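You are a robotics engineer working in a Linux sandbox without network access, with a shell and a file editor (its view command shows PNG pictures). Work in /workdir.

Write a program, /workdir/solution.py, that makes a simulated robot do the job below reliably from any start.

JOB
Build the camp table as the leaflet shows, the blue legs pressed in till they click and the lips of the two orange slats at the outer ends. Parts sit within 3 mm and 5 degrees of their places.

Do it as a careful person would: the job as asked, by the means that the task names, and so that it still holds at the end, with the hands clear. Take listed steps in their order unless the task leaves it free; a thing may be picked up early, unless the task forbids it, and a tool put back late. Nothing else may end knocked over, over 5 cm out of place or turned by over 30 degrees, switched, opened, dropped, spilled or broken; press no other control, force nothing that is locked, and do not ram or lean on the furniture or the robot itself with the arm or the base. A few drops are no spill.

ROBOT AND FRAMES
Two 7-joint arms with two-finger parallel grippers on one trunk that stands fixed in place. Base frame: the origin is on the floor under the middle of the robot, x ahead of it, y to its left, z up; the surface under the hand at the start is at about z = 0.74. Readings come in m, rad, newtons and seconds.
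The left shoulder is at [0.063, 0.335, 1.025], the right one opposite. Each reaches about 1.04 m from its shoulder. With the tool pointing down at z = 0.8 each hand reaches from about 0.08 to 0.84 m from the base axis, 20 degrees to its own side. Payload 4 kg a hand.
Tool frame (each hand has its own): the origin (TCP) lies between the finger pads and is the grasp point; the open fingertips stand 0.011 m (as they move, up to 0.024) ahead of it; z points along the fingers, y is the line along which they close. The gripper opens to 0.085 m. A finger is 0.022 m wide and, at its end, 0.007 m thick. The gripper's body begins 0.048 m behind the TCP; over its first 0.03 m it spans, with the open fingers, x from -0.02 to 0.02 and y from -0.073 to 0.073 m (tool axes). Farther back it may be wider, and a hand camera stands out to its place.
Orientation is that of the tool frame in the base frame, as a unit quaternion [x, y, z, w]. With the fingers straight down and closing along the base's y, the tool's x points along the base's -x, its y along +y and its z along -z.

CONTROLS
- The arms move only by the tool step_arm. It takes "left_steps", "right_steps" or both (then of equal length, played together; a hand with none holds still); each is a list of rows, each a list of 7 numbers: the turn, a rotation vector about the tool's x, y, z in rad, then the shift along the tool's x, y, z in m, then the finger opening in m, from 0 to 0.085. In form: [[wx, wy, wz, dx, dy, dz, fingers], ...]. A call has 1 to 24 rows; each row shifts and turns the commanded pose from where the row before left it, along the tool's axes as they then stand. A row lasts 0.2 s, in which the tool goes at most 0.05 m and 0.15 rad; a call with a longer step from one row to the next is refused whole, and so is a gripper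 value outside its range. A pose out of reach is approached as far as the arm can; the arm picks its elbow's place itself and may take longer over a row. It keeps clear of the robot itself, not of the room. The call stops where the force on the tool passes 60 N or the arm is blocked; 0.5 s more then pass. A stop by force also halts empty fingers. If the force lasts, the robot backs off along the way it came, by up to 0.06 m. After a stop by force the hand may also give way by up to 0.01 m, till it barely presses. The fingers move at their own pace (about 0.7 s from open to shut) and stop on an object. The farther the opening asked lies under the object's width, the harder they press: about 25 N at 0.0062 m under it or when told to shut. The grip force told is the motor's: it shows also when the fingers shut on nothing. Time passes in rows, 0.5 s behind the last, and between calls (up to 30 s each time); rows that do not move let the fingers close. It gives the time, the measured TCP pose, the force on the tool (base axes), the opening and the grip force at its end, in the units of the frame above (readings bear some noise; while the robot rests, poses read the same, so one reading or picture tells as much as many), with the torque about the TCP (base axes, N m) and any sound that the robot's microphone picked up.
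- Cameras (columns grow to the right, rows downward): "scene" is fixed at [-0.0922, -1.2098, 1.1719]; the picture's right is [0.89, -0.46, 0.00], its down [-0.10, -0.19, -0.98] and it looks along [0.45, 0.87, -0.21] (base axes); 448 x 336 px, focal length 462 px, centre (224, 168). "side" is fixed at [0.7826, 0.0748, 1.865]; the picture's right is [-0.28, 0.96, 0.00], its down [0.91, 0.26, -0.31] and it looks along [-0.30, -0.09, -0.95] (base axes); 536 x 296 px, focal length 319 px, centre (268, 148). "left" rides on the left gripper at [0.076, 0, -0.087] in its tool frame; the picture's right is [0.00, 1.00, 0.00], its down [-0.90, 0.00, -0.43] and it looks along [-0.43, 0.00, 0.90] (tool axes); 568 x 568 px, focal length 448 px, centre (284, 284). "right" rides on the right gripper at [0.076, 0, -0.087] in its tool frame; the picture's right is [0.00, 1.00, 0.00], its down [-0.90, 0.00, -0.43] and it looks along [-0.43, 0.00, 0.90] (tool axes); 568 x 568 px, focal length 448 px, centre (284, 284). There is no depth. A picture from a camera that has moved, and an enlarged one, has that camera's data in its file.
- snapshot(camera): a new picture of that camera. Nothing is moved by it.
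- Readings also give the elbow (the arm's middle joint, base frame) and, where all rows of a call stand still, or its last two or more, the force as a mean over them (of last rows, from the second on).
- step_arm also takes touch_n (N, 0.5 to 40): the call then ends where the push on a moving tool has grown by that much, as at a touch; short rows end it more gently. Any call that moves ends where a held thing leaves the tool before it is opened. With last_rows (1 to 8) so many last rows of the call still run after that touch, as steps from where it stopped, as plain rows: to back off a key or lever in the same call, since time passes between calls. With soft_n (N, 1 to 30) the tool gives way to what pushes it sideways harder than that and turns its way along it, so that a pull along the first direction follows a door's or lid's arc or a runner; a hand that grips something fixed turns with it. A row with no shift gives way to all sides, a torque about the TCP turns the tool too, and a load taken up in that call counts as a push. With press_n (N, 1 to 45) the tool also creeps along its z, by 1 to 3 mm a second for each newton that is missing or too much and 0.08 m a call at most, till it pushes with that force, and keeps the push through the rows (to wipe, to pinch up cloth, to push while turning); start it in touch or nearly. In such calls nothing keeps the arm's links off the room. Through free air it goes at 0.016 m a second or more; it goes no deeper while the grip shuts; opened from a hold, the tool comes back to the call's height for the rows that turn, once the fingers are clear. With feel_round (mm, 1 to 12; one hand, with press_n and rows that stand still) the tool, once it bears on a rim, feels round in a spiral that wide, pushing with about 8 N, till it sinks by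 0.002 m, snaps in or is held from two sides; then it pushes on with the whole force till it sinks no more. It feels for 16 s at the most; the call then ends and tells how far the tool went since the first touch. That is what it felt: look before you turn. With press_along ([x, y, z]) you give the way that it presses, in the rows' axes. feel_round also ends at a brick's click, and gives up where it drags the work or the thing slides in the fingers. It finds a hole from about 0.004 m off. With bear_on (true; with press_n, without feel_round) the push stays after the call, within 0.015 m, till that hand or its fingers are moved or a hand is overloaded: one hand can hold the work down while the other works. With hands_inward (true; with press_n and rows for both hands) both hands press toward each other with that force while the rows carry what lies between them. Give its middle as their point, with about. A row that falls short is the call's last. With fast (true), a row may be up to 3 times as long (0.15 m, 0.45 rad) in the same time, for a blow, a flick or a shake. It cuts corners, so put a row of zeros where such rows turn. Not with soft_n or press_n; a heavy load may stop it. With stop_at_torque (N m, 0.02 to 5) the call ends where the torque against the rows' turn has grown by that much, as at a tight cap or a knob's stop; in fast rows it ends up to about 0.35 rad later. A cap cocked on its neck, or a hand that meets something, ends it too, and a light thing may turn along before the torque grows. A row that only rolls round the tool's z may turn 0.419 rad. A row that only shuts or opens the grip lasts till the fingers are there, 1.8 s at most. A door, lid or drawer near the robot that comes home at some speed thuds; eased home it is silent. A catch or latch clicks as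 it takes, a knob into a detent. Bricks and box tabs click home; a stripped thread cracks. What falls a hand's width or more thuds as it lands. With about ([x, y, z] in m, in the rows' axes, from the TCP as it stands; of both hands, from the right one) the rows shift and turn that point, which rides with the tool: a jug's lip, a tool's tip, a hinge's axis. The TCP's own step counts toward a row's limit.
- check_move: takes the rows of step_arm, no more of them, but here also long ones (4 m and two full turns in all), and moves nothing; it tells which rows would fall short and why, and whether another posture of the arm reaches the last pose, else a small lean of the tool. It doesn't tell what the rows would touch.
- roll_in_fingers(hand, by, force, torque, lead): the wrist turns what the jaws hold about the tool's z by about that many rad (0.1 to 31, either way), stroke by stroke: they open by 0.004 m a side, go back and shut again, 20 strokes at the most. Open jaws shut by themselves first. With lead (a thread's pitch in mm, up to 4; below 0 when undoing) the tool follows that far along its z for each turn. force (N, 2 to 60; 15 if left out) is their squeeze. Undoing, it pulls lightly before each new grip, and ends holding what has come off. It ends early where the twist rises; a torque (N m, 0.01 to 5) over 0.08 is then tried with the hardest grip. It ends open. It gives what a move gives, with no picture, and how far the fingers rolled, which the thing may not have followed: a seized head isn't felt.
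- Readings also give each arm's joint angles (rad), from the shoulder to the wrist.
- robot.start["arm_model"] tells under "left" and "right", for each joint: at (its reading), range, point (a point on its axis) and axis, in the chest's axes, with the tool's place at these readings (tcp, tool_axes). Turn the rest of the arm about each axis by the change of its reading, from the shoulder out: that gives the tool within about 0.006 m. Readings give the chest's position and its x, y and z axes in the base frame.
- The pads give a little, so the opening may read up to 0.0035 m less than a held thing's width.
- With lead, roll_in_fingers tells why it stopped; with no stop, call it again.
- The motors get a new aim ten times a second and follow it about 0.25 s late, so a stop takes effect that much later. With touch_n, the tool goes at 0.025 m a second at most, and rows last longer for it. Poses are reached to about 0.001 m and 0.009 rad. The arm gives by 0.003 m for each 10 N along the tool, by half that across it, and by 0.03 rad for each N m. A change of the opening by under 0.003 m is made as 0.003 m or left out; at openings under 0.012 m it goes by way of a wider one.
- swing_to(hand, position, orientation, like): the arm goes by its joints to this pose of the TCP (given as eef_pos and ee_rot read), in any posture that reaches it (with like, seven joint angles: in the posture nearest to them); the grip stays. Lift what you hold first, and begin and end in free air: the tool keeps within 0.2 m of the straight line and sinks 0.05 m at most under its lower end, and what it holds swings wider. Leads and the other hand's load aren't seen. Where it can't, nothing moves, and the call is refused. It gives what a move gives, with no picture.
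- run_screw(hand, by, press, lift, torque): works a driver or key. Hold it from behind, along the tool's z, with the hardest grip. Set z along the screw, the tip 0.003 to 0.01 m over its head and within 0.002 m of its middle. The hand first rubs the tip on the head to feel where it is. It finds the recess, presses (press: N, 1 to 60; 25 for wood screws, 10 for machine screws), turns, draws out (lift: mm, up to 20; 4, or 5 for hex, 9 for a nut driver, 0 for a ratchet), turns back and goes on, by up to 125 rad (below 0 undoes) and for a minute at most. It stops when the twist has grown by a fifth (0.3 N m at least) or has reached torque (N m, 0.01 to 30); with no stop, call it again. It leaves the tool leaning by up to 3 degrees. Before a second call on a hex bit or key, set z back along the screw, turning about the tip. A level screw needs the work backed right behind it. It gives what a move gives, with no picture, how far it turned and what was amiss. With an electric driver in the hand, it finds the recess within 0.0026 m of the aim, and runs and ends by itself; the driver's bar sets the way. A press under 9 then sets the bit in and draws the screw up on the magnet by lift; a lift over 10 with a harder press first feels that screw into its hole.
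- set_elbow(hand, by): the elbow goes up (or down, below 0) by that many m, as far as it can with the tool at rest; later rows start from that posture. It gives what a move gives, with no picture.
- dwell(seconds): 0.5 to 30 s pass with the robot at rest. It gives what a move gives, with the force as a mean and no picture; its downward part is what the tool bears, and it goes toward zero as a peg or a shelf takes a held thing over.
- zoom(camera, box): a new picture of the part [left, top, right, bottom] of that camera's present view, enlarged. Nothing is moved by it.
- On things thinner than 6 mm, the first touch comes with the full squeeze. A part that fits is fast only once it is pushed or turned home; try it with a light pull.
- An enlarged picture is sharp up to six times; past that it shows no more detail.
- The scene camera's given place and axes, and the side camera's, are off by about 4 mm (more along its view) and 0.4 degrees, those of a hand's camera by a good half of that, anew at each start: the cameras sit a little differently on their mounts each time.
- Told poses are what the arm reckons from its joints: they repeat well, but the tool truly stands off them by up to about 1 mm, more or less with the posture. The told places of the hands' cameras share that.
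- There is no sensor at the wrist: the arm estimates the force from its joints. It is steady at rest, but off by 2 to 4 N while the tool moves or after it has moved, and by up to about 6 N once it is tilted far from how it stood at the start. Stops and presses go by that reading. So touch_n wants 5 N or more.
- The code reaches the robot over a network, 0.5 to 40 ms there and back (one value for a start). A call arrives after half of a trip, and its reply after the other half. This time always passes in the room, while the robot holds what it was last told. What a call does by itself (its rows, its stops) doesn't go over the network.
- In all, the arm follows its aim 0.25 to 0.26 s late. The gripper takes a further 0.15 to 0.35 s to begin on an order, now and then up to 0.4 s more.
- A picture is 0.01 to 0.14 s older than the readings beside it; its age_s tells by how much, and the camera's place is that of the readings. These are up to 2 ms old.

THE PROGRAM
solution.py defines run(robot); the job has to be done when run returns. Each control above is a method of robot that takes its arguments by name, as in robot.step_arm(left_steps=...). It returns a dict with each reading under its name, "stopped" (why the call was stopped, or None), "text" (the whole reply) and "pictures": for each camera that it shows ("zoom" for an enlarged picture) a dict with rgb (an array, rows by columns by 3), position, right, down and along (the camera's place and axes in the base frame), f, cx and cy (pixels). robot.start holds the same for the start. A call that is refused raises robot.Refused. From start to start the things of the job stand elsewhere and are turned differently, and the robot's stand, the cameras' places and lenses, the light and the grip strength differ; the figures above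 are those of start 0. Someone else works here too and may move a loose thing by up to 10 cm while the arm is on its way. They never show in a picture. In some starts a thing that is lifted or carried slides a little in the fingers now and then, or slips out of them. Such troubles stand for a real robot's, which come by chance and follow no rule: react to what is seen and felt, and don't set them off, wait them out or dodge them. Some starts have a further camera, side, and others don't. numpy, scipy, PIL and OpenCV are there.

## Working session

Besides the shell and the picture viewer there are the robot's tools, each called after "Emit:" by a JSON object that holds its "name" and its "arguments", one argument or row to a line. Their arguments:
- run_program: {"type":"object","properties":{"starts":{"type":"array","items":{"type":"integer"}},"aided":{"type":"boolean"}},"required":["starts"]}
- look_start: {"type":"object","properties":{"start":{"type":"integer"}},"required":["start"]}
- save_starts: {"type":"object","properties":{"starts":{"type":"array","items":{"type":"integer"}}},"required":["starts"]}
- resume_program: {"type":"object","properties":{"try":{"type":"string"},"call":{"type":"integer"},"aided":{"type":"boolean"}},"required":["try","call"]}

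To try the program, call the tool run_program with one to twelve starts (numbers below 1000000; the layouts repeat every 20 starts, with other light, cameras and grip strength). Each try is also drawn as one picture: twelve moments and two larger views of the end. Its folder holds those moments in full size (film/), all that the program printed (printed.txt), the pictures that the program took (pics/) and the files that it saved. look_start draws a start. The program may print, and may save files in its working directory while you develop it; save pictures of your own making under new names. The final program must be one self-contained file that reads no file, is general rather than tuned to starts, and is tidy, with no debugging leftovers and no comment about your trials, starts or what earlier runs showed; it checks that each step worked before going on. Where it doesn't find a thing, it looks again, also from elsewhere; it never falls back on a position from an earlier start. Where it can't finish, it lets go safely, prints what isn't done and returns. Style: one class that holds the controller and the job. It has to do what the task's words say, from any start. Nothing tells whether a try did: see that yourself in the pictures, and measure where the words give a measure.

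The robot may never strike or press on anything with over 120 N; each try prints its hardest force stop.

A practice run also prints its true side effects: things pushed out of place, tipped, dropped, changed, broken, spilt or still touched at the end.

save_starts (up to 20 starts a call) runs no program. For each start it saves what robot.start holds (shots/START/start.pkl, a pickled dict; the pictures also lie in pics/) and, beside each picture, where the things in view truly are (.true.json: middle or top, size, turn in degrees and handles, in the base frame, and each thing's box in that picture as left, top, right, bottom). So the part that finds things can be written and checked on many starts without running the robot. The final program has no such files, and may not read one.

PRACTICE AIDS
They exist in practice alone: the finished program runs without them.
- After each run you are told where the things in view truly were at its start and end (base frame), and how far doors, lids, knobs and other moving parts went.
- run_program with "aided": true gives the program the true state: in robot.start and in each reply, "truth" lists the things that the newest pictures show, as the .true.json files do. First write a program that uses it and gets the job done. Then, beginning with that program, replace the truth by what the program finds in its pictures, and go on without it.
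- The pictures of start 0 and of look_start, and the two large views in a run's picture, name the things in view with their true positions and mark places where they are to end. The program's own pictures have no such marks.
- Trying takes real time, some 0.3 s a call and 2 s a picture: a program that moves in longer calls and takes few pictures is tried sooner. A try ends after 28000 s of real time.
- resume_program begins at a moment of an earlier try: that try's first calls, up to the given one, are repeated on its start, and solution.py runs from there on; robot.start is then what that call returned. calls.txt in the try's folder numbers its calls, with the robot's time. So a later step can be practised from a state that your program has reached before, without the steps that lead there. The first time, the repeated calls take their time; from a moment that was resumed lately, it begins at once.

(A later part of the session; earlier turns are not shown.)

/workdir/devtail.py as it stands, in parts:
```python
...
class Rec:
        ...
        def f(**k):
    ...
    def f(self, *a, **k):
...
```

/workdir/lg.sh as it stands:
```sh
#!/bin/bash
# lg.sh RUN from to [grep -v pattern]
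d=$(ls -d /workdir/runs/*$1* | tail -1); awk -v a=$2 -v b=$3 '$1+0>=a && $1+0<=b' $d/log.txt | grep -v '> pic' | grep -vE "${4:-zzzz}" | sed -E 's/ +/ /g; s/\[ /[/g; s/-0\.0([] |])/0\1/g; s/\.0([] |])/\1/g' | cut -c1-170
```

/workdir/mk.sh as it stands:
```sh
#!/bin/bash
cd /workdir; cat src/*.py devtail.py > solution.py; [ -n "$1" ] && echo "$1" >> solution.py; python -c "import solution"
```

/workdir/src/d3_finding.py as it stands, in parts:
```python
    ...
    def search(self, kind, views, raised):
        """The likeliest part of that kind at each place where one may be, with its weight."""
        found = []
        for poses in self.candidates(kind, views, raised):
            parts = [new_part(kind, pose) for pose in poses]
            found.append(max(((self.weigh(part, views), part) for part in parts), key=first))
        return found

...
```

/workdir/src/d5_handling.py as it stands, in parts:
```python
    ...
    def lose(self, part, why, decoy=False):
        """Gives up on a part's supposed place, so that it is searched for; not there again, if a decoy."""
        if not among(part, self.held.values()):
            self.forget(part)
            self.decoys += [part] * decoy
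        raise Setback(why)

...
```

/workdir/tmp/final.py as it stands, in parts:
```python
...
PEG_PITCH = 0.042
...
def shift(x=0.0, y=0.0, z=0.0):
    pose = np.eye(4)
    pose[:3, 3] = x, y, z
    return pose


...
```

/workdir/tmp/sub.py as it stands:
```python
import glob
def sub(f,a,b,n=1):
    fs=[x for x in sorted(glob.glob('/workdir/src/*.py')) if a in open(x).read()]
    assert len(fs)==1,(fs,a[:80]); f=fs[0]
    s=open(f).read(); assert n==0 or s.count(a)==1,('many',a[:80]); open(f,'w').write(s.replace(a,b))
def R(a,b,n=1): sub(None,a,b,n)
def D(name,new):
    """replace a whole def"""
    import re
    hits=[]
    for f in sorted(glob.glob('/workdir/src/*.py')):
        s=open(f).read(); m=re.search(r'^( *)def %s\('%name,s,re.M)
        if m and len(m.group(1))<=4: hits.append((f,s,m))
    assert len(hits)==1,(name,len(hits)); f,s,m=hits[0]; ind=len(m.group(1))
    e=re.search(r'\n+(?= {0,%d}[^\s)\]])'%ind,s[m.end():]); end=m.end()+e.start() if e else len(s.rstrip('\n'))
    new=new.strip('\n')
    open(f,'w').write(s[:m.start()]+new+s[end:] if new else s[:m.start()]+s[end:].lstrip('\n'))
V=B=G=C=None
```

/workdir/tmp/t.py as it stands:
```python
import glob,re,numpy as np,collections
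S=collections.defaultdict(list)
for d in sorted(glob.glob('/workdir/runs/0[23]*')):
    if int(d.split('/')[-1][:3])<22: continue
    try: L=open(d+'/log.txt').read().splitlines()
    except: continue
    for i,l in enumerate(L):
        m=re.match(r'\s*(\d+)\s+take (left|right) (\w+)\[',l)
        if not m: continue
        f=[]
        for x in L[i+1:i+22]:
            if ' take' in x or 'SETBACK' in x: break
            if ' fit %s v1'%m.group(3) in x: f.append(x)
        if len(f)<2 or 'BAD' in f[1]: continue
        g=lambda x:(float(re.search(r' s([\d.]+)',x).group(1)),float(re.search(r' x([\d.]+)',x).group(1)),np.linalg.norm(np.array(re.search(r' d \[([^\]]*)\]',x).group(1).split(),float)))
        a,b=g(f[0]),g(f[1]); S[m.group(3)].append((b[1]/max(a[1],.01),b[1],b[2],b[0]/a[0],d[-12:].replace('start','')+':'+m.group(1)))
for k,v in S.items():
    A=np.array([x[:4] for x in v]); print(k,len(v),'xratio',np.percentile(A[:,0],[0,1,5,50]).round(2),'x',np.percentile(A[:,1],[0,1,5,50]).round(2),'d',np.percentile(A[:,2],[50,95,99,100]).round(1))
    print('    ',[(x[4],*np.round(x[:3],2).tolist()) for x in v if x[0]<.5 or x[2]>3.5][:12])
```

```bash
cd /workdir && python - <<'E'
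s=open('tmp/t.py').read()
s=s.replace("if len(f)<2 or 'BAD' in f[1]: continue","if len(f)<2 or 'BAD' in f[1] or not re.search(r' x[\\d.]+',f[0]): continue")
open('tmp/t.py','w').write(s)
E
python tmp/t.py; cat src/d4_places.py
```

```text
spine 57 xratio [0.62 0.62 0.65 0.81] x [0.32 0.33 0.35 0.46] d [0.6 1.2 1.4 1.4]
     []
skid 120 xratio [0.5  0.53 0.66 0.96] x [0.31 0.33 0.41 0.56] d [0.5 1.6 3.2 7.4]
     [('025_124:152', 0.93, 0.55, 7.39)]
leg 216 xratio [0.7  0.73 0.81 0.96] x [0.35 0.36 0.39 0.5 ] d [0.6 1.2 1.7 2.3]
     []
rail 129 xratio [0.39 0.51 0.76 0.85] x [0.16 0.22 0.34 0.51] d [0.4 0.9 1.8 9.1]
     [('025_121:355', 0.44, 0.16, 1.22), ('031_176:333', 0.39, 0.22, 9.1)]
bamboo 287 xratio [0.59 0.71 0.76 0.89] x [0.55 0.57 0.63 0.82] d [0.3 0.6 0.8 3.9]
     [('028_140:60', 1.14, 0.83, 3.91)]
orange 120 xratio [0.67 0.7  0.8  0.9 ] x [0.46 0.51 0.68 0.8 ] d [0.3 1.  2.9 4.2]
     [('025_103:797', 1.04, 0.82, 4.17)]

    # ------------------------------------------------------------ places

    def open_slots(self):
        return [key for key, part in self.slots.items() if not part]

    def ready_slots(self):
        return [key for key in self.open_slots() if all(self.slots[parent] for parent in parents(key))]

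    def goal(self, key):
        """Where the part of that slot belongs, going by the parts that carry it."""
        kind, index = key
        carriers = [self.slots[parent].pose for parent in parents(key)]
        if kind == "spine":
            return self.site
        if kind == "skid":
            return carriers[0] @ shift(index * SKID_AT) @ turn("z", -np.pi / 2)
        if kind == "leg":
            return carriers[0] @ shift(index[1] * SOCKET_AT, 0, LEG_FOOT)
        if kind == "rail":
            return spanning(*(apply(leg, RAIL_OVER_FOOT * UP) for leg in carriers))
        pegs = [apply(rail, np.array([index * PEG_PITCH, 0, SLAT_OVER_RAIL])) for rail in carriers]
        return spanning(*pegs[::-1] if index < 0 else pegs)

    def sits(self, part, key, lenience=1.0, proud=0.0):
        """Tells if the part is in that slot, or stands no more than so much proud of it."""
        goal = self.goal(key)
        offset, angle = misfit(part.kind, part.pose, goal)
        offset[2] -= np.clip(offset[2], 0, proud)
        slack, most_askew = SLACK.get(part.kind, SLACK["slat"])
        askew = np.arccos(min(1.0, abs(long_axis(part.kind, part.pose) @ long_axis(part.kind, goal))))
        return ((np.abs(offset) < np.multiply(slack, (1, 1, lenience)) * MM).all()
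                and askew < most_askew * lenience * DEG and angle < 12 * DEG)

    def seat(self, part, key):
        """Enters a part as built, its pose named the same way round as its goal."""
        goal = self.goal(key)
        twist = wrap(heading(part.pose) - heading(goal), np.pi) * (part.kind != "leg")
        part.pose = shift(*part.pose[:2, 3], goal[2, 3]) @ turn("z", heading(goal) + twist)
        self.slots[key] = part

    def skid_with_legs(self, side):
        return [key for key in (("skid", side), ("leg", (side, 1)), ("leg", (side, -1))) if self.slots[key]]

    def track(self, views, keys):
        """Measures anew all that is built, and then the parts of those slots, which have some play."""
        built = self.built()
        if not built:
            return
        if not (self.locate(built, views, (3, 3, 0, 0, 0, 1.2), (12, 8, 0, 0, 0, 3))
                or self.locate(built, views, (30, 30, 0, 0, 0, 8))):
            raise Setback("the frame is no longer where it was")
        for key in (key for key in keys if self.slots[key] and key[0] != "leg"):
            group, spreads = [key], [(0.6, 0.6, 0, 0, 0, 0.3)]
            if key[0] == "skid":
                group = self.skid_with_legs(key[1])
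                spreads = [(0.5, 0.7, 0, 0, 0, 0.4), (1, 7, 0, 0, 0, 2)]
            elif key == SPINE:
                spreads = [(1.5, 0.6, 0, 0, 0, 0.3), (12, 1, 0, 0, 0, 1)]
            if key[0] == "rail" or not all(map(self.slots.get, RAILS)):
                self.locate([self.slots[k] for k in group], views, *spreads)

    def room(self, things):
        """A map of the distance to the things and to the mat's edge."""
        return distance_map(np.abs(self.relief(things) - self.mat.pose[2, 3]) < MM)

    def room_at(self, room, points, yaw):
        """Places all over the mat, and the room that the points would have at each."""
        rows, columns = np.nonzero(self.room([]) > 0.01)
        places = np.c_[columns, rows] * CELL + self.AREA[::2]
        plan = np.unique(np.round(points[:, :2] / 0.004), axis=0) * 0.004 @ turn("z", yaw)[:2, :2].T
        return places, np.min([self.read_map(room, places + point) for point in plan], axis=0)

    def choose_site(self):
        """The spine's place: clear of racks and mat edges, then of loose parts, then handy."""
        yaw = heading(self.mat.pose) + np.pi / 2
        places, hard = self.room_at(self.room(self.fixtures + self.loose(*SLATS, "leg")), SITE.skin, yaw)
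        bare = self.relief(self.loose("rail", "skid")) - self.relief([]) < MM
        _, soft = self.room_at(distance_map(bare), SITE.skin, yaw)
        score = 10 * np.minimum(hard, 0.016) + np.minimum(soft, 0.04) - 0.15 * np.abs(places[:, 0] - 0.45)
        best = places[score > score.max() - 1e-4].mean(axis=0)
        self.site = shift(*best, self.mat.pose[2, 3] + 0.012) @ turn("z", yaw)

    def site_body(self):
        return body(SITE, self.slots[SPINE].pose if self.slots[SPINE] else self.site)

    def in_the_way(self, part):
        return clearance(skin_of(part), [self.site_body()]) < 0.004

    def spare_places(self, part, way):
        """Roomy poses on the mat, off the site, for a part that lies that way."""
        room = self.room([p for p in self.parts if p is not part] + self.fixtures + [self.site_body()])
        points, options = apply(way, part.shape.skin), []
        for yaw in heading(self.mat.pose) + np.arange(0, 360, 30) * DEG:
            places, margin = self.room_at(room, points, yaw)
            score = np.minimum(margin, 0.035) - 0.02 * np.linalg.norm(places - self.site[:2, 3], axis=1)
            for side in (-1, 1):
                best = np.argmax(score + 0.01 * side * np.sign(places[:, 1] - self.site[1, 3]))
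                if margin[best] > 0.006:
                    place = shift(*places[best], self.mat.pose[2, 3] - points[:, 2].min())
                    options.append((-score[best], place @ turn("z", yaw) @ way))
        return [pose for _, pose in sorted(options, key=first)]

    # ------------------------------------------------------------ planning grasps

    def crowding(self, part, tool, opening):
        """A cost for the lack of room round the hand at a pose and just behind it."""
        points = hand_shape(round(opening / MM)).skin
        points = apply(tool, np.vstack([points, points - (0, 0, 0.02)]))
        floor = min(points[:, 2].min() - self.table, clearance(points, [self.mat]))
        room = clearance(points, [t for t in self.parts + self.fixtures if t is not part], 0.008)
        return np.inf if min(floor, room) < 0.0004 else 4 * float(ramp(room, 0.007, 0.0))

    def suits(self, part, way):
        """A cost for taking the part with that grasp, apart from the arm's strain."""
        itself = [body(part.shape, np.eye(4))]
        for tool, opening, need in ((way.tool, way.width + 0.003, 0.0003), (way.approach, way.opening, 0.0015)):
            if clearance(apply(tool, hand_shape(round(opening / MM)).skin), itself) < need:
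                return np.inf
        cost = self.crowding(part, part.pose @ way.approach, way.opening)
        return max(cost, self.crowding(part, part.pose @ way.approach, way.width) - 1) if cost < np.inf else cost

    def strain_at(self, hand, tool, flattest=60 * DEG):
        """The strain at a pose from which the hand has to rise."""
        if -tool[2, 2] < np.cos(flattest):
            return np.inf
        return max(strain(self.shoulder[hand], pose) for pose in (tool, moved(tool, 0.03 * UP)))

    def strain_of(self, hand, part, way):
        """The strain of taking a part with that grasp; a slat may be taken from the side at a pinch."""
        tool = part.pose @ way.approach
        if part.kind in SLATS:
            return self.strain_at(hand, tool, 100 * DEG) + 3 * ramp(tool[2, 2], -0.6, -0.3)
        return self.strain_at(hand, tool)

    def picks(self, part, cramped=False):
        """The hands and grasps that reach a loose part, the handiest first."""
        options = [(way.cost + self.strain_of(hand, part, way), hand, way)
                   for hand in HANDS for way in grasps_of(part, cramped)]
        return sorted((option for option in options if option[0] < np.inf), key=first)

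    def plan(self, part, goals, cramped=False):
        """The best hand and grasp to bring a loose part to one of the goals; None if there is none."""
        ends = [goal @ same for goal in goals for same in alike(part.kind)]
        best = SimpleNamespace(cost=np.inf)
        for cost, hand, way in self.picks(part, cramped):
            if cost >= best.cost:
                break
            places = sorted(((self.strain_at(hand, end @ way.tool), end) for end in ends), key=first)
            if places and cost + places[0][0] < best.cost:
                cost += self.suits(part, way)
            for more, end in places:
                if cost + more < best.cost:
                    more += self.crowding(part, end @ way.tool, way.width + 0.006)
                if cost + more < best.cost:
                    best = SimpleNamespace(cost=cost + more, hand=hand, way=way, part=part)
        return best if best.cost < np.inf else None

    def plan_any(self, parts, goals):
        """The best plan for any of the parts, with a cramped grasp only where no other does well."""
        plans = []
        for cramped in (False, True):
            if all(plan.cost > 8 for plan in plans):
                plans += filter(None, (self.plan(part, goals, cramped) for part in parts))
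        return min(plans, key=lambda plan: plan.cost, default=None)

    def frees(self, part, stroke):
        """Tells if the part can slide by that stroke, and can then be taken."""
        pose, skin, on_mat = part.pose, skin_of(part), self.room([]) > 0.01
        things = [thing for thing in [self.mat, *self.parts, *self.fixtures] if thing is not part]
        swept = np.vstack([skin + share * stroke for share in (0.3, 0.65, 1)])
        middle = skin.mean(axis=0)
        modest = np.linalg.norm(stroke) < 0.03 or unit(stroke) @ unit(self.mat.pose[:3, 3] - middle) > 0.3
        stays = self.read_map(on_mat, middle + stroke) or (modest and not self.read_map(on_mat, middle))
        if not stays or min(clearance(swept, [thing]) for thing in things) < -0.003:
            return False
        part.pose = moved(pose, stroke)
        free = any(self.suits(part, way) < 3 for _, _, way in self.picks(part))
        part.pose = pose
        return free

    def plan_shove(self, part):
        """The shortest push with shut fingers that frees a hemmed-in part; None if there is none."""
        skin, axis = skin_of(part), long_axis(part.kind, part.pose)
        middle = (skin.min(axis=0) + skin.max(axis=0)) / 2
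        for length, quarters in itertools.product((0.02, 0.045, 0.075), range(4)):
            frame = spanning(middle - axis, middle + axis) @ turn("z", quarters * np.pi / 2)
            local, stroke = apply(inverse(frame), skin), length * frame[:3, 0]
            local = local[np.abs(local[:, 1]) < 0.011]
            rear = local[local[:, 0] < local[:, 0].min() + 0.007]
            options = []
            for hand, depth, yaw, lean in itertools.product(HANDS, (0.009, 0.006), range(4), (0, -15, 15, 30)):
                tip = apply(frame, np.array([rear[:, 0].min() - 0.017, 0, rear[:, 2].max() - depth]))
                start = pointing_down(tip, heading(frame) + yaw * np.pi / 2, lean * DEG) @ shift(z=-fingertip(0))
                end = moved(start, stroke + 0.005 * frame[:3, 0])
                cost = abs(lean) / 15 - 300 * depth + max(self.strain_at(hand, tool) for tool in (start, end))
                options.append((cost, SimpleNamespace(hand=hand, start=start, end=end)))
            for cost, plan in sorted(options, key=first) if self.frees(part, stroke) else ():
                poses = [(None, plan.start)] + [(part, moved(plan.end, -stroke * i / 4)) for i in range(4)]
                if cost < np.inf and all(self.crowding(pushed, tool, 0) < 3.5 for pushed, tool in poses):
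                    return plan
        return None

    def best_turn(self, hand, goal):
        """Of the alike turns at the goal, the handiest for the held part; None if there is none."""
        part, options = self.held[hand], []
        for same in alike(part.kind):
            tool = goal @ same @ inverse(part.grip)
            cost = self.strain_at(hand, tool)
            if cost < np.inf:
                cost += min(9, self.crowding(part, tool, part.width + 0.006))
            options.append((cost, same))
        cost, same = min(options, key=first)
        return same if cost < np.inf else None

    def plan_handover(self, part, giver, way):
        """A meeting pose and a grasp by which the other hand gets the part a quarter turn further."""
        def strain_there(hand, tool):
            from_own_side = tool[1, 2] * self.shoulder[hand][1] < 0
            return self.strain_at(hand, tool) if from_own_side else np.inf

        taker, options = HANDS[giver == "left"], []
        for flip, quarters in itertools.product((np.eye(4), HALF_TURN), range(4)):
            meeting = shift(0.46, 0, self.table + 0.23) @ flip @ turn("x", (45 + 90 * quarters) * DEG)
            cost = strain_there(giver, meeting @ way.tool)
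            for other in grasps_from(part.kind, 1 - side_toward(-way.tool[:3, 2]) % 2) if cost < np.inf else ():
                if other.opening > other.width + 0.015:
                    options.append((cost + other.cost + strain_there(taker, meeting @ other.tool), other, meeting))
        giving = body(hand_shape(round(way.opening / MM)), way.tool)
        for cost, other, meeting in sorted(options, key=first):
            points = apply(other.tool, hand_shape(round(other.opening / MM)).skin)
            if (cost < np.inf and clearance(points, [giving]) > 0.018
                    and clearance(points, [body(part.shape, np.eye(4))]) > 0.004):
                return SimpleNamespace(cost=cost, giver=giver, taker=taker, way=other, meeting=meeting)
        return None

    def plan_turning(self, part):
        """The best pick-up of a part by a wrong side, such that it can be handed over."""
        for cramped in (False, True):
            best = SimpleNamespace(cost=np.inf)
            for cost, hand, way in self.picks(part, cramped):
                if cost >= best.cost:
                    break
                cost += self.suits(part, way) if wrong_side(part.kind, -way.tool[:3, 2]) else np.inf
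                handover = self.plan_handover(part, hand, way) if cost < best.cost else None
                if handover and cost + handover.cost < best.cost:
                    best = SimpleNamespace(cost=cost + handover.cost, hand=hand, way=way, part=part)
            if best.cost < np.inf:
                return best
        return None
```

```bash
cd /workdir && ./lg.sh 025_start121 355 420 '>' | cut -c1-200 | head -60; echo; ./lg.sh 031_start176 333 352 | cut -c1-200 | head -50
```

```text
 355 fit spine+7 v4 [538 14.3 767.5|0 0 90.8] d [0.7 -0.2 -0. ] 0.2 n7793 s0.42 x0.42 
 355 fit spine v4 [538.5 14.6 767.5|0 0 90.3] d [0.5 0.3 -0. ] 0.4 n1906 s0.55 x0.52 
 355 fit skid+2 v4 [537.6 120.2 767.5|0 0 1.3] d [0.7 0.4 -0. ] 0.7 n2069 s0.44 x0.47 
 355 fit skid+2 v4 [538.6 -90.8 767.5|0 0 0.9] d [-1. 0.5 0. ] 0.2 n2179 s0.41 x0.37 
 355 take left rail[749.2 5.5 763.8|0.8 -0.1 -90.3] way[-10.9 0 16.7|180 42 180]38 
 358 fit rail v1 [749.5 5.5 763.7|0.8 -0.2 -90.2] d [0.3 0.1 -0.1] 0.2 n517 s0.46 x0.36 
 361 fit rail v1 [749.3 4.4 763.8|0.7 -0.1 -90.2] d [-0.2 -1.2 0.1] 0.1 n399 s0.38 x0.16 
 361 fit rail v2 [749.4 5.2 763.7|0.9 -0.2 -90.2] d [0.1 0.9 -0.1] 0.2 n910 s0.40 x0.24 
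 361 fit rail v2 [749.4 5.5 763.8|1 -0.2 -90.2] d [0. 0.2 0.1] 0 n906 s0.40 x0.24 
 361 fit rail v2 [756.9 5.9 762.8|90.9 0.4 -88.3] d [7.5 0.7 -0.9] 2 n631 s0.14 x0.02 BAD
 361 fit rail v2 [749.4 6.5 764.2|-179.1 0.1 -90.1] d [-0. 1.3 0.4] 0.3 n231 s0.44 x0.57 
 361 fit rail v2 [743.3 6.7 763.4|-89 -0.3 -89.7] d [-6.1 1.4 -0.3] 0.5 n995 s0.21 x0.03 BAD
 364 take = True
 365 insert left (rail,1) [0 0 0|0 0 180] 
 365 line_up left (rail,1) [0 0 0|0 0 180] [0. 0. 23.] 
 368 fit rail v1 [609.4 16.8 895.2|-0.5 0.4 -89.9] d [0. 0.4 -0.1] 0.8 n234 s0.34 x0.16 
 368 fit spine+7 v1 [539.6 16.6 767.5|0 0 90.5] d [1.1 2. -0. ] 0.1 n529 s0.46 x0.48 
 372 fit rail v1 [610 18.1 871|-0.3 0 -89.5] d [-0.1 -0.2 0.2] 0.4 n233 s0.33 x0.13 
 372 fit spine+7 v2 [539.5 15.6 767.5|0 0 90.3] d [-0. -1. -0.] 0.2 n1192 s0.43 x0.46 
 375 fit rail v1 [609 20.6 857.9|-0.4 9.6 -89.2] d [0. 3.2 -13.7] 9.6 n59 s0.73 x0.09 
 375 fit spine+7 v2 [539.6 16.5 767.5|0 0 90.4] d [0. 0.9 0. ] 0.1 n631 s0.46 x0.46 
 378 fit rail v1 [610.4 18.7 868.4|0 0.8 -89.8] d [0.1 0.7 -2.3] 1.1 n57 s0.68 x0.00 
 378 fit spine+7 v2 [539.6 16.6 767.5|0 0 90.5] d [0. 0.2 0. ] 0 n529 s0.46 x0.48 
 381 fit rail v1 [609.9 16.5 873.2|-0.4 -1.3 -89.4] d [-0.1 -1.5 2.3] 1.1 n59 s0.67 x0.07 
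 381 fit spine+7 v2 [539.6 16.6 767.5|0 0 90.5] d [0. 0. 0.] 0 n529 s0.46 x0.48 
 382 feed left [-0. -0. -1000.] 0.013 0.01 
 384 feed = True
 386 fit rail v1 [610.6 17.3 855.3|0 -1.7 -89.3] d [-0.2 -1.3 5.2] 2.3 n65 s0.67 x0.55 
 387 line_up left (rail,1) [0 0 0|0 0 180] [0. 0. 23.] 
 390 fit rail v1 [610.2 18.8 896.8|-0.6 -0.2 -89.5] d [-0.1 -0.1 -0. ] 0.6 n61 s0.72 x0.10 
 390 fit spine+7 v1 [539.6 16.6 767.5|0 0 90.5] d [0. 0. 0.] 0 n0 s0.00 x0.00 BAD
 390 fit spine+7 v1 [539.6 16.6 767.5|0 0 90.5] d [0. 0. 0.] 0 n0 s0.00 x0.00 BAD
 390 SETBACK the frame is no longer where it was
 390 withdraw 
 392 fill (rail,1) t=401 clock=486
 392 insert left (rail,1) [0 0 0|0 0 180] 
 392 line_up left (rail,1) [0 0 0|0 0 180] [0. 0. 23.] 
 395 fit rail v1 [608.9 16.8 895|-0.3 -0.1 -89.3] d [0. -1.3 -0. ] 0.4 n86 s0.53 x0.38 
 395 fit spine+7 v1 [539.6 16.6 767.5|0 0 90.5] d [0. 0. 0.] 0 n0 s0.00 x0.00 BAD
 395 fit spine+7 v1 [539.6 16.6 767.5|0 0 90.5] d [0. 0. 0.] 0 n0 s0.00 x0.00 BAD
 395 SETBACK the frame is no longer where it was
 395 withdraw 
 397 lay_aside left 
 397 set_down left [690 15 764.5|0 0 -90.4] 
 399 SETBACK the left hand did not get through
 399 withdraw 
 401 lay_aside left 
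 401 set_down left [690 15 764.5|0 0 -90.4] 
 402 SETBACK the left hand did not get through
 402 withdraw 
 404 lay_aside left 
 404 set_down left [690 15 764.5|0 0 -90.4] 
 405 SETBACK the left hand did not get through
 405 withdraw 
 407 lay_aside left 
 407 set_down left [690 15 764.5|0 0 -90.4] 
 408 SETBACK the left hand did not get through
 409 let_go left 
 414 END t=449

 333 > r 18 [359.7 -520.3 1019.4|-179.8 -0.1 -17.2] F [0.1 0.2 0.6] w 85.3 q7 0.50 
 333 take left rail[665 85.1 764.5|0.8 0 -90] way[0 0 17.6|180 0 0]38 
 334 > l 15 [663.7 86 892.7|-179.4 0 -90.1] F [1.8 -0.3 -1.5] w 38.1 q7 0.98 
 336 fit rail v1 [664 85.9 764.1|0.6 -0.1 -90] d [-1. 0.8 -0.4] 0.2 n465 s0.68 x0.56 
 337 > l 2 [663.7 85.4 820.9|-179.4 0.1 -90.1] F [1.1 -0.6 -1.3] w 38.1 q7 0.95 
 339 fit rail v1 [664 95 764|0.6 0.3 -90] d [0. 9.1 -0.1] 0.4 n393 s0.49 x0.22 
 339 fit rail v2 [664 95.1 763.9|0.5 0.3 -90] d [-0. 0.1 -0.1] 0.1 n877 s0.31 x0.16 
 339 fit rail v2 [664 85.9 764.3|0.5 -0.1 -90] d [-0. -9.1 0.3] 0.3 n862 s0.46 x0.23 
 339 fit rail v2 [663.9 96.5 765.6|90.2 0.2 -90] d [-0.1 1.5 1.6] 0.4 n715 s0.26 x0.02 BAD
 339 fit rail v2 [664 86.2 764.2|-179.5 -0.3 -90] d [-0. -8.7 0.2] 0.5 n195 s0.77 x0.59 
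 339 fit rail v2 [657.1 92.9 763.8|-88.8 0.3 -90.1] d [-7. -2. -0.1] 0.6 n1022 s0.26 x0.03 BAD
 339 fit rail v2 [664 128 764.2|0.5 0.2 -90] d [-0. -9. 0.1] 0.1 n953 s0.38 x0.20 
 339 fit rail v2 [664 52.6 764.2|0.5 0.1 -90] d [-0. -0.4 0.4] 0.1 n796 s0.33 x0.17 
 340 > l 1 [662.9 94.6 813.6|-179.5 0 -90.1] F [1.6 -0.6 -0.5] w 38.1 q7 0.96 
 341 > l 4 [663.3 95.3 781.3|-179.4 0.1 -90.1] F [0.5 0. -0.8] w 38.1 q7 0.95 
 342 > l 1 [663.3 95.3 781.4|-179.4 0.1 -90.1] F [0.9 0.3 -0.2] w 18 q7 0.95 
 342 take = True
 343 > l 3 [663.6 95 812.5|-179.5 0 -90.1] F [2.1 0.1 -1.9] w 18 q7 0.95 
 343 insert left (rail,-1) [0 0 0|0 0 180] 
 343 line_up left (rail,-1) [0 0 0|0 0 180] [0. 0. 23.] 
 344 > l 10 [436.8 96.8 913.9|-180 0 -91.5] F [1.8 -0.2 -0.9] w 18 q7 0.70 
 346 fit rail v1 [436.2 97.3 895.6|-0.1 0.5 -91.6] d [0.2 0.4 -0.3] 0.5 n270 s0.49 x0.26 
 346 fit spine+6 v1 [505.4 95.7 767|0 0 88.7] d [-1.4 0.5 -0. ] 0 n979 s0.51 x0.47 
 347 > l 1 [434.5 96.3 894.3|-179.8 -0.6 -91.5] F [1.7 0.2 -1.7] w 18 q7 0.69 
 348 > l 1 [434.9 96.1 888.6|-179.8 -0.6 -91.5] F [1.5 -0.7 0.6] w 18 q7 0.68 
 350 fit rail v1 [434.4 96.9 870.8|0.2 -0.1 -91.6] d [0. 0.1 -0.1] 0 n270 s0.48 x0.24 
 350 fit spine+6 v2 [505.5 95.7 767|0 0 88.7] d [0.1 -0. -0. ] 0 n1812 s0.50 x0.47 
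 351 > l 1 [435.7 96.6 888.6|-179.8 -0.6 -91.5] F [1.4 -0.3 0. ] w 18 q7 0.68 
```

```bash
cd /workdir && python - <<'E'
exec(open('/workdir/tmp/sub.py').read())
R('''        views, planned = [], part.pose
''','''        views, planned, outline = [], part.pose, 0.0
''')
R('''            if not result.good:
                self.lose(part, f"the {part.kind} is no longer where it was", decoy=True)
            part.pose = result.poses[0]
        both''','''            if not result.good or result.cross_share < 0.47 * outline:
                self.lose(part, f"the {part.kind} is no longer where it was", decoy=True)
            part.pose, outline = result.poses[0], result.cross_share
        both''')
R('''QUARTER_ROLLS + [shift(-PEG_PITCH), shift(PEG_PITCH)]}''','''QUARTER_ROLLS + [shift(pegs * PEG_PITCH) for pegs in (-2, -1, 1, 2)]}''')
E
grep -n "cross_share" src/*.py; awk 'length>120' src/*.py; ./mk.sh; cat src/b_vision.py
```

```text
src/b_vision.py:213:        return SimpleNamespace(motion=np.eye(4), share=0.0, count=0, cross_share=0.0)
src/b_vision.py:246:                           cross_share=np.average(hits, weights=slopes[:, 0] ** 2 + 1e-9))
src/d3_finding.py:101:        if result.count < 200 or result.share < 0.36 or result.cross_share < 0.2 or paint < 0.45:
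src/d5_handling.py:23:            if not result.good or result.cross_share < 0.47 * outline:
src/d5_handling.py:25:            part.pose, outline = result.poses[0], result.cross_share

# ---------------------------------------------------------------- pictures

def blurred(image, sigma):
    return cv2.GaussianBlur(image, (0, 0), sigma)


def camera_pose(picture):
    pose = shift(*picture["position"])
    axes = np.array([picture[k] for k in ("right", "down", "along")], float).T
    pose[:3, :3] = Rotation.from_matrix(axes).as_matrix()
    return pose


def ramp(values, low, high):
    return np.clip((values - low) / (high - low), 0, 1)


def find_edges(rgb):
    """The colour gradients, their noise floor, and the sharp edges as doubled angles."""
    smooth = blurred(rgb, 0.8)
    gx, gy = (cv2.Sobel(smooth, cv2.CV_32F, dx, 1 - dx, scale=1 / 8) for dx in (1, 0))
    cos, sin = (gx * gx - gy * gy).mean(axis=2), (2 * gx * gy).mean(axis=2)
    slope = np.hypot(cos, sin) ** 0.5
    floor = 1.5 * np.median(slope) + 0.012 * blurred(rgb.mean(axis=2), 3) + 0.05
    ridge = np.maximum(slope - blurred(slope, 2.5), 0)
    strength = ridge ** 2 / (ridge ** 2 + floor ** 2) / (slope ** 2 + 1e-6)
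    return gx, gy, floor, np.dstack([cos * strength, sin * strength])


def tones(rgb):
    """The logarithms of red and green, and how warm and how greenish each pixel is."""
    red, green, blue = np.moveaxis(np.log(blurred(np.float32(rgb), 1.0) + 4), 2, 0)
    return red, green, red - blue, green - (red + blue) / 2


def colour_cast(pictures):
    """A camera's excess of warmth and of green, going by the mat: the coolest green that abounds."""
    _, green, warmth, tint = tones(np.vstack([picture["rgb"] for picture in pictures]))
    mat = (tint > 0.045) & (tint < 0.18) & (green > np.log(70)) & (green < np.log(235))
    mat &= np.abs(warmth - np.percentile(np.where(mat, warmth, 9), 4)) < 0.12
    return (np.median(warmth[mat]) + 0.10, np.median(tint[mat]) - 0.10) if mat.any() else (0, 0)


def find_paints(rgb, cast):
    """How well each pixel suits each colour."""
    red, green, warmth, tint = tones(rgb)
    glare = ramp(red, np.log(239), np.log(256))
    warmth, tint = warmth - (1 - glare) * cast[0], tint - (1 - glare) * cast[1]
    warm, cold = ramp(warmth + 0.04 * glare, 0.08, 0.20), ramp(warmth, -0.15, -0.32)
    greenish = ramp(tint, 0.025, 0.065)
    orange = ramp(tint / np.maximum(warmth, 0.1), 0.14, 0.05)
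    white = 0.7 * ramp(green, np.log(230), np.log(250)) * glare
    return {"plain": (1 - warm) * (1 - greenish), "mat": (1 - warm) * greenish * (1 - glare),
            "blue": cold, "warm": np.maximum(warm, white), "orange": np.maximum(warm * orange, white),
            "bamboo": np.maximum(warm * (1 - orange), white)}


def packed(image):
    """The image in fixed point, to save memory; sample() reads it."""
    return np.round(np.atleast_3d(image) * np.float32(256)).astype(np.int16)


def sample(image, pixels):
    """Bilinear values of a packed image at a two-dimensional array of pixels."""
    values = cv2.remap(image, pixels.astype(np.float32), None, cv2.INTER_LINEAR)
    return values * np.float32(1 / 256)


def make_view(picture, pose, cover=(), cast=(0, 0)):
    """Prepares a picture taken from the camera pose; cover is what rides in front of it."""
    rgb = np.asarray(picture["rgb"], np.float32)
    gx, gy, floor, edges = map(packed, find_edges(rgb))
    return SimpleNamespace(
        rgb=rgb.astype(np.uint8), pose=pose, eye=pose[:3, 3], f=picture["f"], cover=list(cover),
        centre=np.array([picture["cx"], picture["cy"]]) - 0.5, size=np.array(rgb.shape[1::-1]),
        gradients=(gx, gy), floor=floor, edges={0: edges},
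        paints={name: packed(paint) for name, paint in find_paints(rgb, cast).items()})


def edge_field(view, sigma):
    """Edge strength times the doubled edge angle's cosine and sine, spread by sigma."""
    if sigma not in view.edges:
        view.edges[sigma] = packed(blurred(view.edges[0] * np.float32(max(1.0, 0.85 * sigma) / 256), sigma))
    return view.edges[sigma]


def project(view, points):
    local = (points - view.eye) @ view.pose[:3, :3]
    depth = np.maximum(local[..., 2], 1e-3)
    return local[..., :2] / depth[..., None] * view.f + view.centre, depth


def inside(view, pixels, margin=3):
    return ((pixels >= margin) & (pixels < view.size - 1 - margin)).all(axis=-1)


def edge_points(thing, eye):
    """Points and tangents of a body's edges, with the outlines of its round solids."""
    shape = thing.shape
    samples = [(shape.points, shape.tangents)]
    seen_from = apply(inverse(thing.pose), eye)
    for (x, z0, r0), (_, z1, r1) in shape.cones:
        dx, dy = seen_from[0] - x, seen_from[1]
        ratio = (r0 + (r1 - r0) * (seen_from[2] - z0) / (z1 - z0)) / (np.hypot(dx, dy) + 1e-9)
        for side in (-1, 1) if abs(ratio) < 1 else ():
            a = np.arctan2(dy, dx) + side * np.arccos(ratio)
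            ends = [np.array([x + r * np.cos(a), r * np.sin(a), z]) for z, r in ((z0, r0), (z1, r1))]
            samples.append(line_points(*ends))
    return (apply(thing.pose, np.vstack([p for p, _ in samples])),
            np.vstack([t for _, t in samples]) @ thing.pose[:3, :3].T)


def in_sight(view, points, blockers):
    pixels = project(view, points)[0]
    seen = inside(view, pixels)
    for blocker in blockers:
        corners = project(view, apply(blocker.pose, blocker.shape.corners))[0]
        behind = seen & ((pixels > corners.min(axis=0)) & (pixels < corners.max(axis=0))).all(axis=1)
        if behind.any():
            seen[behind] = ~hidden(points[behind], view.eye, solids_of(blocker))
    return seen


def trace_of(view, points, frame):
    """The points' pixels, and how these move with the points and with the frame."""
    pixels, depth = project(view, points)
    axes = view.pose[:3, :3].T
    lens = (view.f * axes[None, :2] - (pixels - view.centre)[:, :, None] * axes[2]) / depth[:, None, None]
    lever = points - frame[:3, 3]
    motion = np.stack([np.broadcast_to(a, lever.shape) for a in frame[:3, :3].T]
                      + [np.cross(a, lever) for a in frame[:3, :3].T], axis=2)
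    return SimpleNamespace(view=view, pixels=pixels, lens=lens, motion=lens @ motion)


def outline(view, bodies, others, frame):
    """The trace of the bodies' visible edges, with their normals in the picture."""
    points, tangents = map(np.vstack, zip(*(edge_points(b, view.eye) for b in bodies)))
    seen = in_sight(view, points, [*bodies, *others, *view.cover])
    seen &= np.linalg.norm(np.cross(unit(points - view.eye), tangents), axis=1) > 0.25
    trace = trace_of(view, points[seen], frame)
    trace.normals = unit(np.einsum("nij,nj->ni", trace.lens, tangents[seen]))[:, ::-1] * (1, -1)
    return trace


def blue_trace(view, leg, others, frame):
    """A trace across the ends and sides of a leg's blue body; its signs tell where it should be blue."""
    marks = np.array([(7, 0, z) for z in np.r_[-22.5:23:3, 60.5:82:3]]
                     + [(0, y, z) for y in (-10, -4.5, 4.5, 10) for z in range(7, 70, 12)])
    facing = unit(apply(inverse(leg.pose), view.eye) * (1, 1, 0))
    points = apply(leg.pose, marks * MM @ [facing, np.cross(UP, facing), UP])
    trace = trace_of(view, points, frame)
    blue = (np.abs(marks[:, 1:] - (0, 37)) < (7, 37)).all(axis=1)
    trace.signs = np.where(blue, 1, -1) * in_sight(view, points, [*others, *view.cover])
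    return trace


def trial_pixels(trace, deltas):
    return trace.pixels + (deltas @ trace.motion.reshape(-1, 6).T).reshape(len(deltas), -1, 2)


def edge_agreement(trace, deltas, sigma):
    """Summed edge strength under an outline, for each trial motion."""
    field = sample(edge_field(trace.view, sigma), trial_pixels(trace, deltas))
    nx, ny = trace.normals.T.astype(np.float32)
    return np.clip(field[..., 0] * (nx * nx - ny * ny) + field[..., 1] * (2 * nx * ny), 0, 1).sum(axis=1)


def edge_offsets(trace, reach):
    """How far along each normal the nearest clear edge lies, and how clear it is."""
    steps = np.arange(-reach - 0.5, reach + 0.6, 0.5)
    pixels = trace.pixels[:, None] + steps[:, None] * trace.normals[:, None]
    gx, gy = (sample(gradient, pixels) for gradient in trace.view.gradients)
    nx, ny = (n[:, None, None] for n in trace.normals.T)
    across = np.sqrt(((gx * nx + gy * ny) ** 2).mean(axis=2))
    along = np.sqrt(((gx * ny - gy * nx) ** 2).mean(axis=2))
    floor = 1.5 * sample(trace.view.floor, trace.pixels[:, None])
    middle, before, after = across[:, 1:-1], across[:, :-2], across[:, 2:]
    clear = np.maximum(middle - along[:, 1:-1], 0) ** 2
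    clear = clear / (clear + floor ** 2) * ((middle >= before) & (middle > after))
    offset = steps[1:-1] + 0.25 * (after - before) / np.maximum(2 * middle - before - after, 1e-6)
    best = np.argmax(clear * np.exp(-0.5 * (steps[1:-1] / reach) ** 2), axis=1)
    rows = np.arange(len(best))
    return np.clip(offset[rows, best], -reach, reach), clear[rows, best]


def fit(bodies, views, spread, frame, others=(), bare_leg=False):
    """Finds the rigid motion that lays the bodies' edges on those in the views.

    spread gives the doubt about shift (mm) and turn (degrees) along the frame's
    axes. A bare leg is also held to its blue colour. The result has the motion,
    the share of edge points that found an edge, their number, and that share
    among the edges that run across the frame's x.
    """
    spread = np.maximum(spread, 1e-3) * np.repeat([MM, DEG], 3)
    prior = np.diag(spread ** -2.0)
    random = np.random.default_rng(0)

    def motion(delta):
        return frame @ nudge(delta) @ inverse(frame)

    def traces(delta):
        placed = [body(b.shape, motion(delta) @ b.pose) for b in bodies]
        found = [outline(v, placed, others, frame @ shift(*delta[:3])) for v in views]
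        return [t for t in found if len(t.pixels) >= 8]

    def across(found):
        return np.vstack([np.einsum("ni,nij->nj", t.normals, t.motion) for t in found])

    best, elite = np.zeros(6), np.zeros((1, 6))
    found = traces(best)
    if not found:
        return SimpleNamespace(motion=np.eye(4), share=0.0, count=0, cross_share=0.0)
    blues = [blue_trace(view, bodies[0], others, frame) for view in views if bare_leg]
    doubt = np.sqrt(np.mean((across(found) * spread) ** 2) * 6)
    levels = [s for s in (6, 4, 2.5, 1.5) if s < 0.45 * doubt] + [1.0, 0.7]
    for index, sigma in enumerate(levels):
        slopes = across(found)
        scatter = np.linalg.inv(prior * 2 + slopes.T @ slopes / len(slopes) / (0.7 * sigma) ** 2)
        for repeat in range(2):
            if index == repeat == 0:
                trials = random.normal(size=(1500, 6)) * spread
            else:
                trials = (elite[random.integers(len(elite), size=300)]
                          + random.normal(size=(300, 6)) @ np.linalg.cholesky(scatter).T)
            trials = np.vstack([elite, trials])
            score = sum(edge_agreement(t, trials - best, sigma) for t in found) / len(slopes)
            score += 0.04 / len(views) * sum(sample(t.view.paints["blue"], trial_pixels(t, trials)) @ t.signs
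                                             for t in blues)
            score -= 0.002 * ((trials / spread) ** 2).sum(axis=1)
            elite = trials[np.argsort(-score)[:max(6, 24 - 6 * index)]]
        best = elite[0]
        found = traces(best) or found
    for reach in (2.5, 2.0, 1.5):
        slopes = across(found)
        offset, clear = map(np.concatenate, zip(*(edge_offsets(t, reach) for t in found)))
        step = np.zeros(6)
        for _ in range(4):
            weight = 0.5 * clear / (1 + ((offset - slopes @ step) / 0.7) ** 2)
            step = np.linalg.solve(prior + (slopes.T * weight) @ slopes,
                                   (slopes.T * weight) @ offset - prior @ best)
        hits = clear * np.exp(-0.5 * (offset - slopes @ step) ** 2)
        best = best + step
        found = traces(best) or found
    return SimpleNamespace(motion=motion(best), share=hits.mean(), count=len(hits),
                           cross_share=np.average(hits, weights=slopes[:, 0] ** 2 + 1e-9))


def paint_share(part, views, others=(), paint=None):
    """The share of a part's visible surface that shows its colour, or that paint."""
    skin = part.shape.skin[:len(part.shape.paint):2]
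    within = skin * (0.97, 0.7, 0.8)
    if part.kind == "leg":
        skin = skin[(skin[:, 2] > 0.025) & (skin[:, 2] < 0.07)]
        within, others = skin * (0.4, 0.4, 1), [*others, body(LEG_TOP, part.pose)]
    skin, within, values = apply(part.pose, skin), apply(part.pose, within), []
    for view in views:
        seen = in_sight(view, skin, [part]) & in_sight(view, within, [*others, *view.cover])
        if seen.any():
            pixels = project(view, within[seen])[0]
            values.append(sample(view.paints[paint or part.shape.paint[0]], pixels[:, None]).ravel())
    return float(np.concatenate(values).mean()) if values else 0.0


# ---------------------------------------------------------------- searching

CELL = 3 * MM
CLEARLY_SEEN, FAINTLY_SEEN = 70, 20     # weights of evidence for a part


def uncovered(view, blockers):
    """A mask of the pixels that neither the fingers nor the blockers take up."""
    mask = np.ones(view.size[::-1], np.uint8)
    for thing in [*view.cover, *blockers]:
        for corners in thing.shape.solids:
            pixels, depth = project(view, apply(thing.pose, corners))
            if depth.min() > 0.01:
                cv2.fillConvexPoly(mask, cv2.convexHull(np.round(pixels).astype(np.int32)), 0)
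    return cv2.erode(mask, np.ones((5, 5), np.uint8))


def make_chart(views, area, height, blockers=()):
    """Paints and edges of all views, laid on the level plane at that height.

    area is (x0, x1, y0, y1); rows run along y and columns along x.
    """
    size = [int((high - low) / CELL) for low, high in (area[:2], area[2:])]
    x, y = np.meshgrid(*(low + (np.arange(2 * n) - 0.5) * CELL / 2 for low, n in zip(area[::2], size)))
    total, layers = 1e-3, {}
    for view in views:
        pixels = project(view, np.dstack([x, y, np.full_like(x, height)]))[0].astype(np.float32)
        weight = sample(packed(uncovered(view, blockers)), pixels) * inside(view, pixels)
        rgb = cv2.remap(np.float32(view.rgb), pixels, None, cv2.INTER_LINEAR, borderMode=cv2.BORDER_REFLECT)
        cos, sin = np.moveaxis(find_edges(rgb)[3], 2, 0)
        values = {name: sample(view.paints[name], pixels) for name in ("plain", "mat", "warm")}
        for name, value in {**values, "cos": cos, "sin": sin}.items():
            layers[name] = layers.get(name, 0) + value * weight
        total = total + weight
    layers = {name: cv2.resize((layer / total).astype(np.float32), size, interpolation=cv2.INTER_AREA)
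              for name, layer in layers.items()}
    return SimpleNamespace(layers=layers, origin=np.array(area[::2]))


def stencil(boxes, rings=(), around=8, contrast=1.0):
    """Sample points (mm) of a plan view: weights for the paint, and edges with directions."""
    boxes = np.array(boxes, float)
    low, high = boxes[:, ::2].min(axis=0) - around, boxes[:, 1::2].max(axis=0) + around
    grid = np.stack(np.meshgrid(*map(np.arange, low, high + 1, (2, 2))), axis=2).reshape(-1, 2)
    outside = np.maximum(boxes[:, ::2] - grid[:, None], grid[:, None] - boxes[:, 1::2]).max(axis=2).min(axis=1)
    within, beside = outside < -1, (outside > 2) & (outside <= around)
    samples = [ring_points((x, 0, radius), 24) for x, radius in rings]
    for x0, x1, y0, y1 in boxes:
        corners = np.array([(x0, y0, 0), (x1, y0, 0), (x1, y1, 0), (x0, y1, 0)])
        samples += [line_points(corners[i - 1], corners[i], 1.0, 60) for i in range(4)]
    tangents = np.vstack([t for _, t in samples])
    return SimpleNamespace(
        area=grid * MM, weights=within / within.sum() - contrast * beside / beside.sum(),
        edge=np.vstack([p for p, _ in samples])[:, :2] * MM,
        normals=np.arctan2(tangents[:, 0], -tangents[:, 1]))


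SLAT_STENCIL = stencil([(-95, 95, -19, 19)], [(-70, 4.6), (70, 4.6)], contrast=0.3)
STENCILS = {
    "spine": (stencil([(-114, -25, -9, 9), (-25, 25, -19, 19), (25, 114, -9, 9)]), "plain"),
    "skid": (stencil([(-82, 82, -10, 10)], [(-70, 8.5), (70, 8.5)], around=12), "plain"),
    "rail": (stencil([(-146, 146, -9, 9)], around=12), "plain"),
    "bamboo": (SLAT_STENCIL, "warm"), "orange": (SLAT_STENCIL, "warm"),
    "slat on edge": (stencil([(-95, 95, -6, 6)], around=20, contrast=0.3), "warm"),
    "mat": (stencil([(-165, 165, -440, 440)], around=20), "mat"),
    "leaflet": (stencil([(0, 30, -210, 210)], around=14, contrast=1.5), "plain")}


def splat(points, weights, yaw):
    half = int(np.linalg.norm(points, axis=1).max() / CELL) + 1
    cells = np.round(points @ turn("z", yaw)[:2, :2].T / CELL).astype(int) + half
    kernel = np.zeros((2 * half + 1, 2 * half + 1), np.float32)
    np.add.at(kernel, (cells[:, 1], cells[:, 0]), weights)
    return kernel


def peaks(score, count, least):
    rows, columns = np.nonzero((score == ndimage.maximum_filter(score, 9)) & (score > least))
    order = np.argsort(-score[rows, columns])[:count]
    return zip(rows[order], columns[order])


def match(chart, kind, count, yaws=np.arange(-90, 90, 3) * DEG):
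    """The likeliest (x, y, yaw) of a lying thing of that kind."""
    shape, paint = STENCILS[kind]
    layers = [chart.layers[paint]] + [blurred(chart.layers[k], 0.7) for k in ("cos", "sin")]
    scores = []
    for yaw in yaws:
        doubled = 2 * (shape.normals + yaw)
        kernels = [splat(shape.area, shape.weights, yaw)]
        kernels += [splat(shape.edge, 4 * f(doubled) / len(doubled), yaw) for f in (np.cos, np.sin)]
        scores.append(sum(cv2.filter2D(layer, -1, kernel, borderType=cv2.BORDER_CONSTANT)
                          for layer, kernel in zip(layers, kernels)))
    best, score = np.argmax(scores, axis=0), np.max(scores, axis=0)
    return [(*(chart.origin + CELL * np.array([column, row])), yaws[best[row, column]])
            for row, column in peaks(score, count, 0.5)]


def match_standing(views, area, foot, blockers, count):
    """The likeliest (x, y) of upright legs whose feet are at that height."""
    x, y = np.meshgrid(np.arange(*area[:2], CELL), np.arange(*area[2:], CELL))
    total, votes = 0.0, 0.5
    for view in views:
        mask = uncovered(view, blockers)
        for height in np.arange(0.03, 0.095, 0.01):
            pixels = project(view, np.dstack([x, y, np.full_like(x, foot + height)]))[0]
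            shown = view.paints["plain"] // 2 + view.paints["blue"] * (height < 0.074)
            total = total + sample(shown * mask[..., None], pixels)
            votes = votes + sample(packed(mask), pixels)
    score = blurred(total / votes, 1.0)
    return [(x[cell], y[cell]) for cell in peaks(score, count, 0.45)]


def match_fallen(views, area, floor, known, count):
    """The likeliest middles and directions of the blue bodies of legs that lie or lean anywhere."""
    maps = [(view.paints["blue"][..., 0] / np.float32(256) - 0.3) * uncovered(view, known) for view in views]
    maps = [packed(blurred(blue, 2.5)) for blue in maps]
    marks = np.array([*itertools.product(range(-33, 34, 11), (-11, -3.5, 3.5, 11)), (-48, 0), (48, 0)])
    signs = np.where((np.abs(marks) < (37, 7)).all(axis=1), 1, -0.7)

    def fitness(view, blue):
        across = np.cross(trials[:, 3:], unit(trials[:, :3] - view.eye))
        points = trials[:, None, :3] + marks * MM @ np.stack([trials[:, 3:], unit(across)], axis=1)
        return np.linalg.norm(across, axis=1) * (sample(blue, project(view, points)[0]) @ signs)

    x, y = np.meshgrid(np.arange(*area[:2], CELL), np.arange(*area[2:], CELL))
    heights = np.arange(0.0, 0.15, 0.01)
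    volume = np.array([(1 - z) * sum(sample(blue, project(view, np.dstack([x, y, np.full_like(x, floor + z)]))[0])
                                     for view, blue in zip(views, maps)) for z in heights])
    random, found = np.random.default_rng(0), []
    for cell in peaks(volume.max(axis=0), count, 0.4):
        elite = np.array([[x[cell], y[cell], floor + heights[np.argmax(volume[:, *cell])], 0, 0, 0]])
        for scatter in (1, 0.6, 0.4, 0.25, 0.15, 0.1, 0.05):
            trials = elite[random.integers(len(elite), size=1500)]
            trials += scatter * random.normal(size=trials.shape) * np.repeat([0.015, 0.7], 3)
            trials[:, 3:] = unit(trials[:, 3:])
            low = trials[:, 2] - 0.037 * np.abs(trials[:, 5]) - floor
            score = sum(map(fitness, views, maps)) - 10 * low + 1000 * np.minimum(low + 0.01, 0)
            elite = trials[np.argsort(-score)[:int(5 + 40 * scatter)]]
        if all(np.linalg.norm(elite[0, :3] - middle) > 0.01 for middle, _ in found):
            found.append((elite[0, :3], elite[0, 3:]))
    return found


def overlap(part, other):
    """The share of a part's core that lies in or close to another part."""
    core = part.shape.skin * ((0.5, 0.5, 1) if part.kind == "leg" else (1, 0.7, 0.3))
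    return np.mean(gaps(apply(part.pose, core), solids_of(other)) < 2 * MM)


def distance_map(free):
    return cv2.distanceTransform(free.astype(np.uint8), cv2.DIST_L2, 5) * CELL
```

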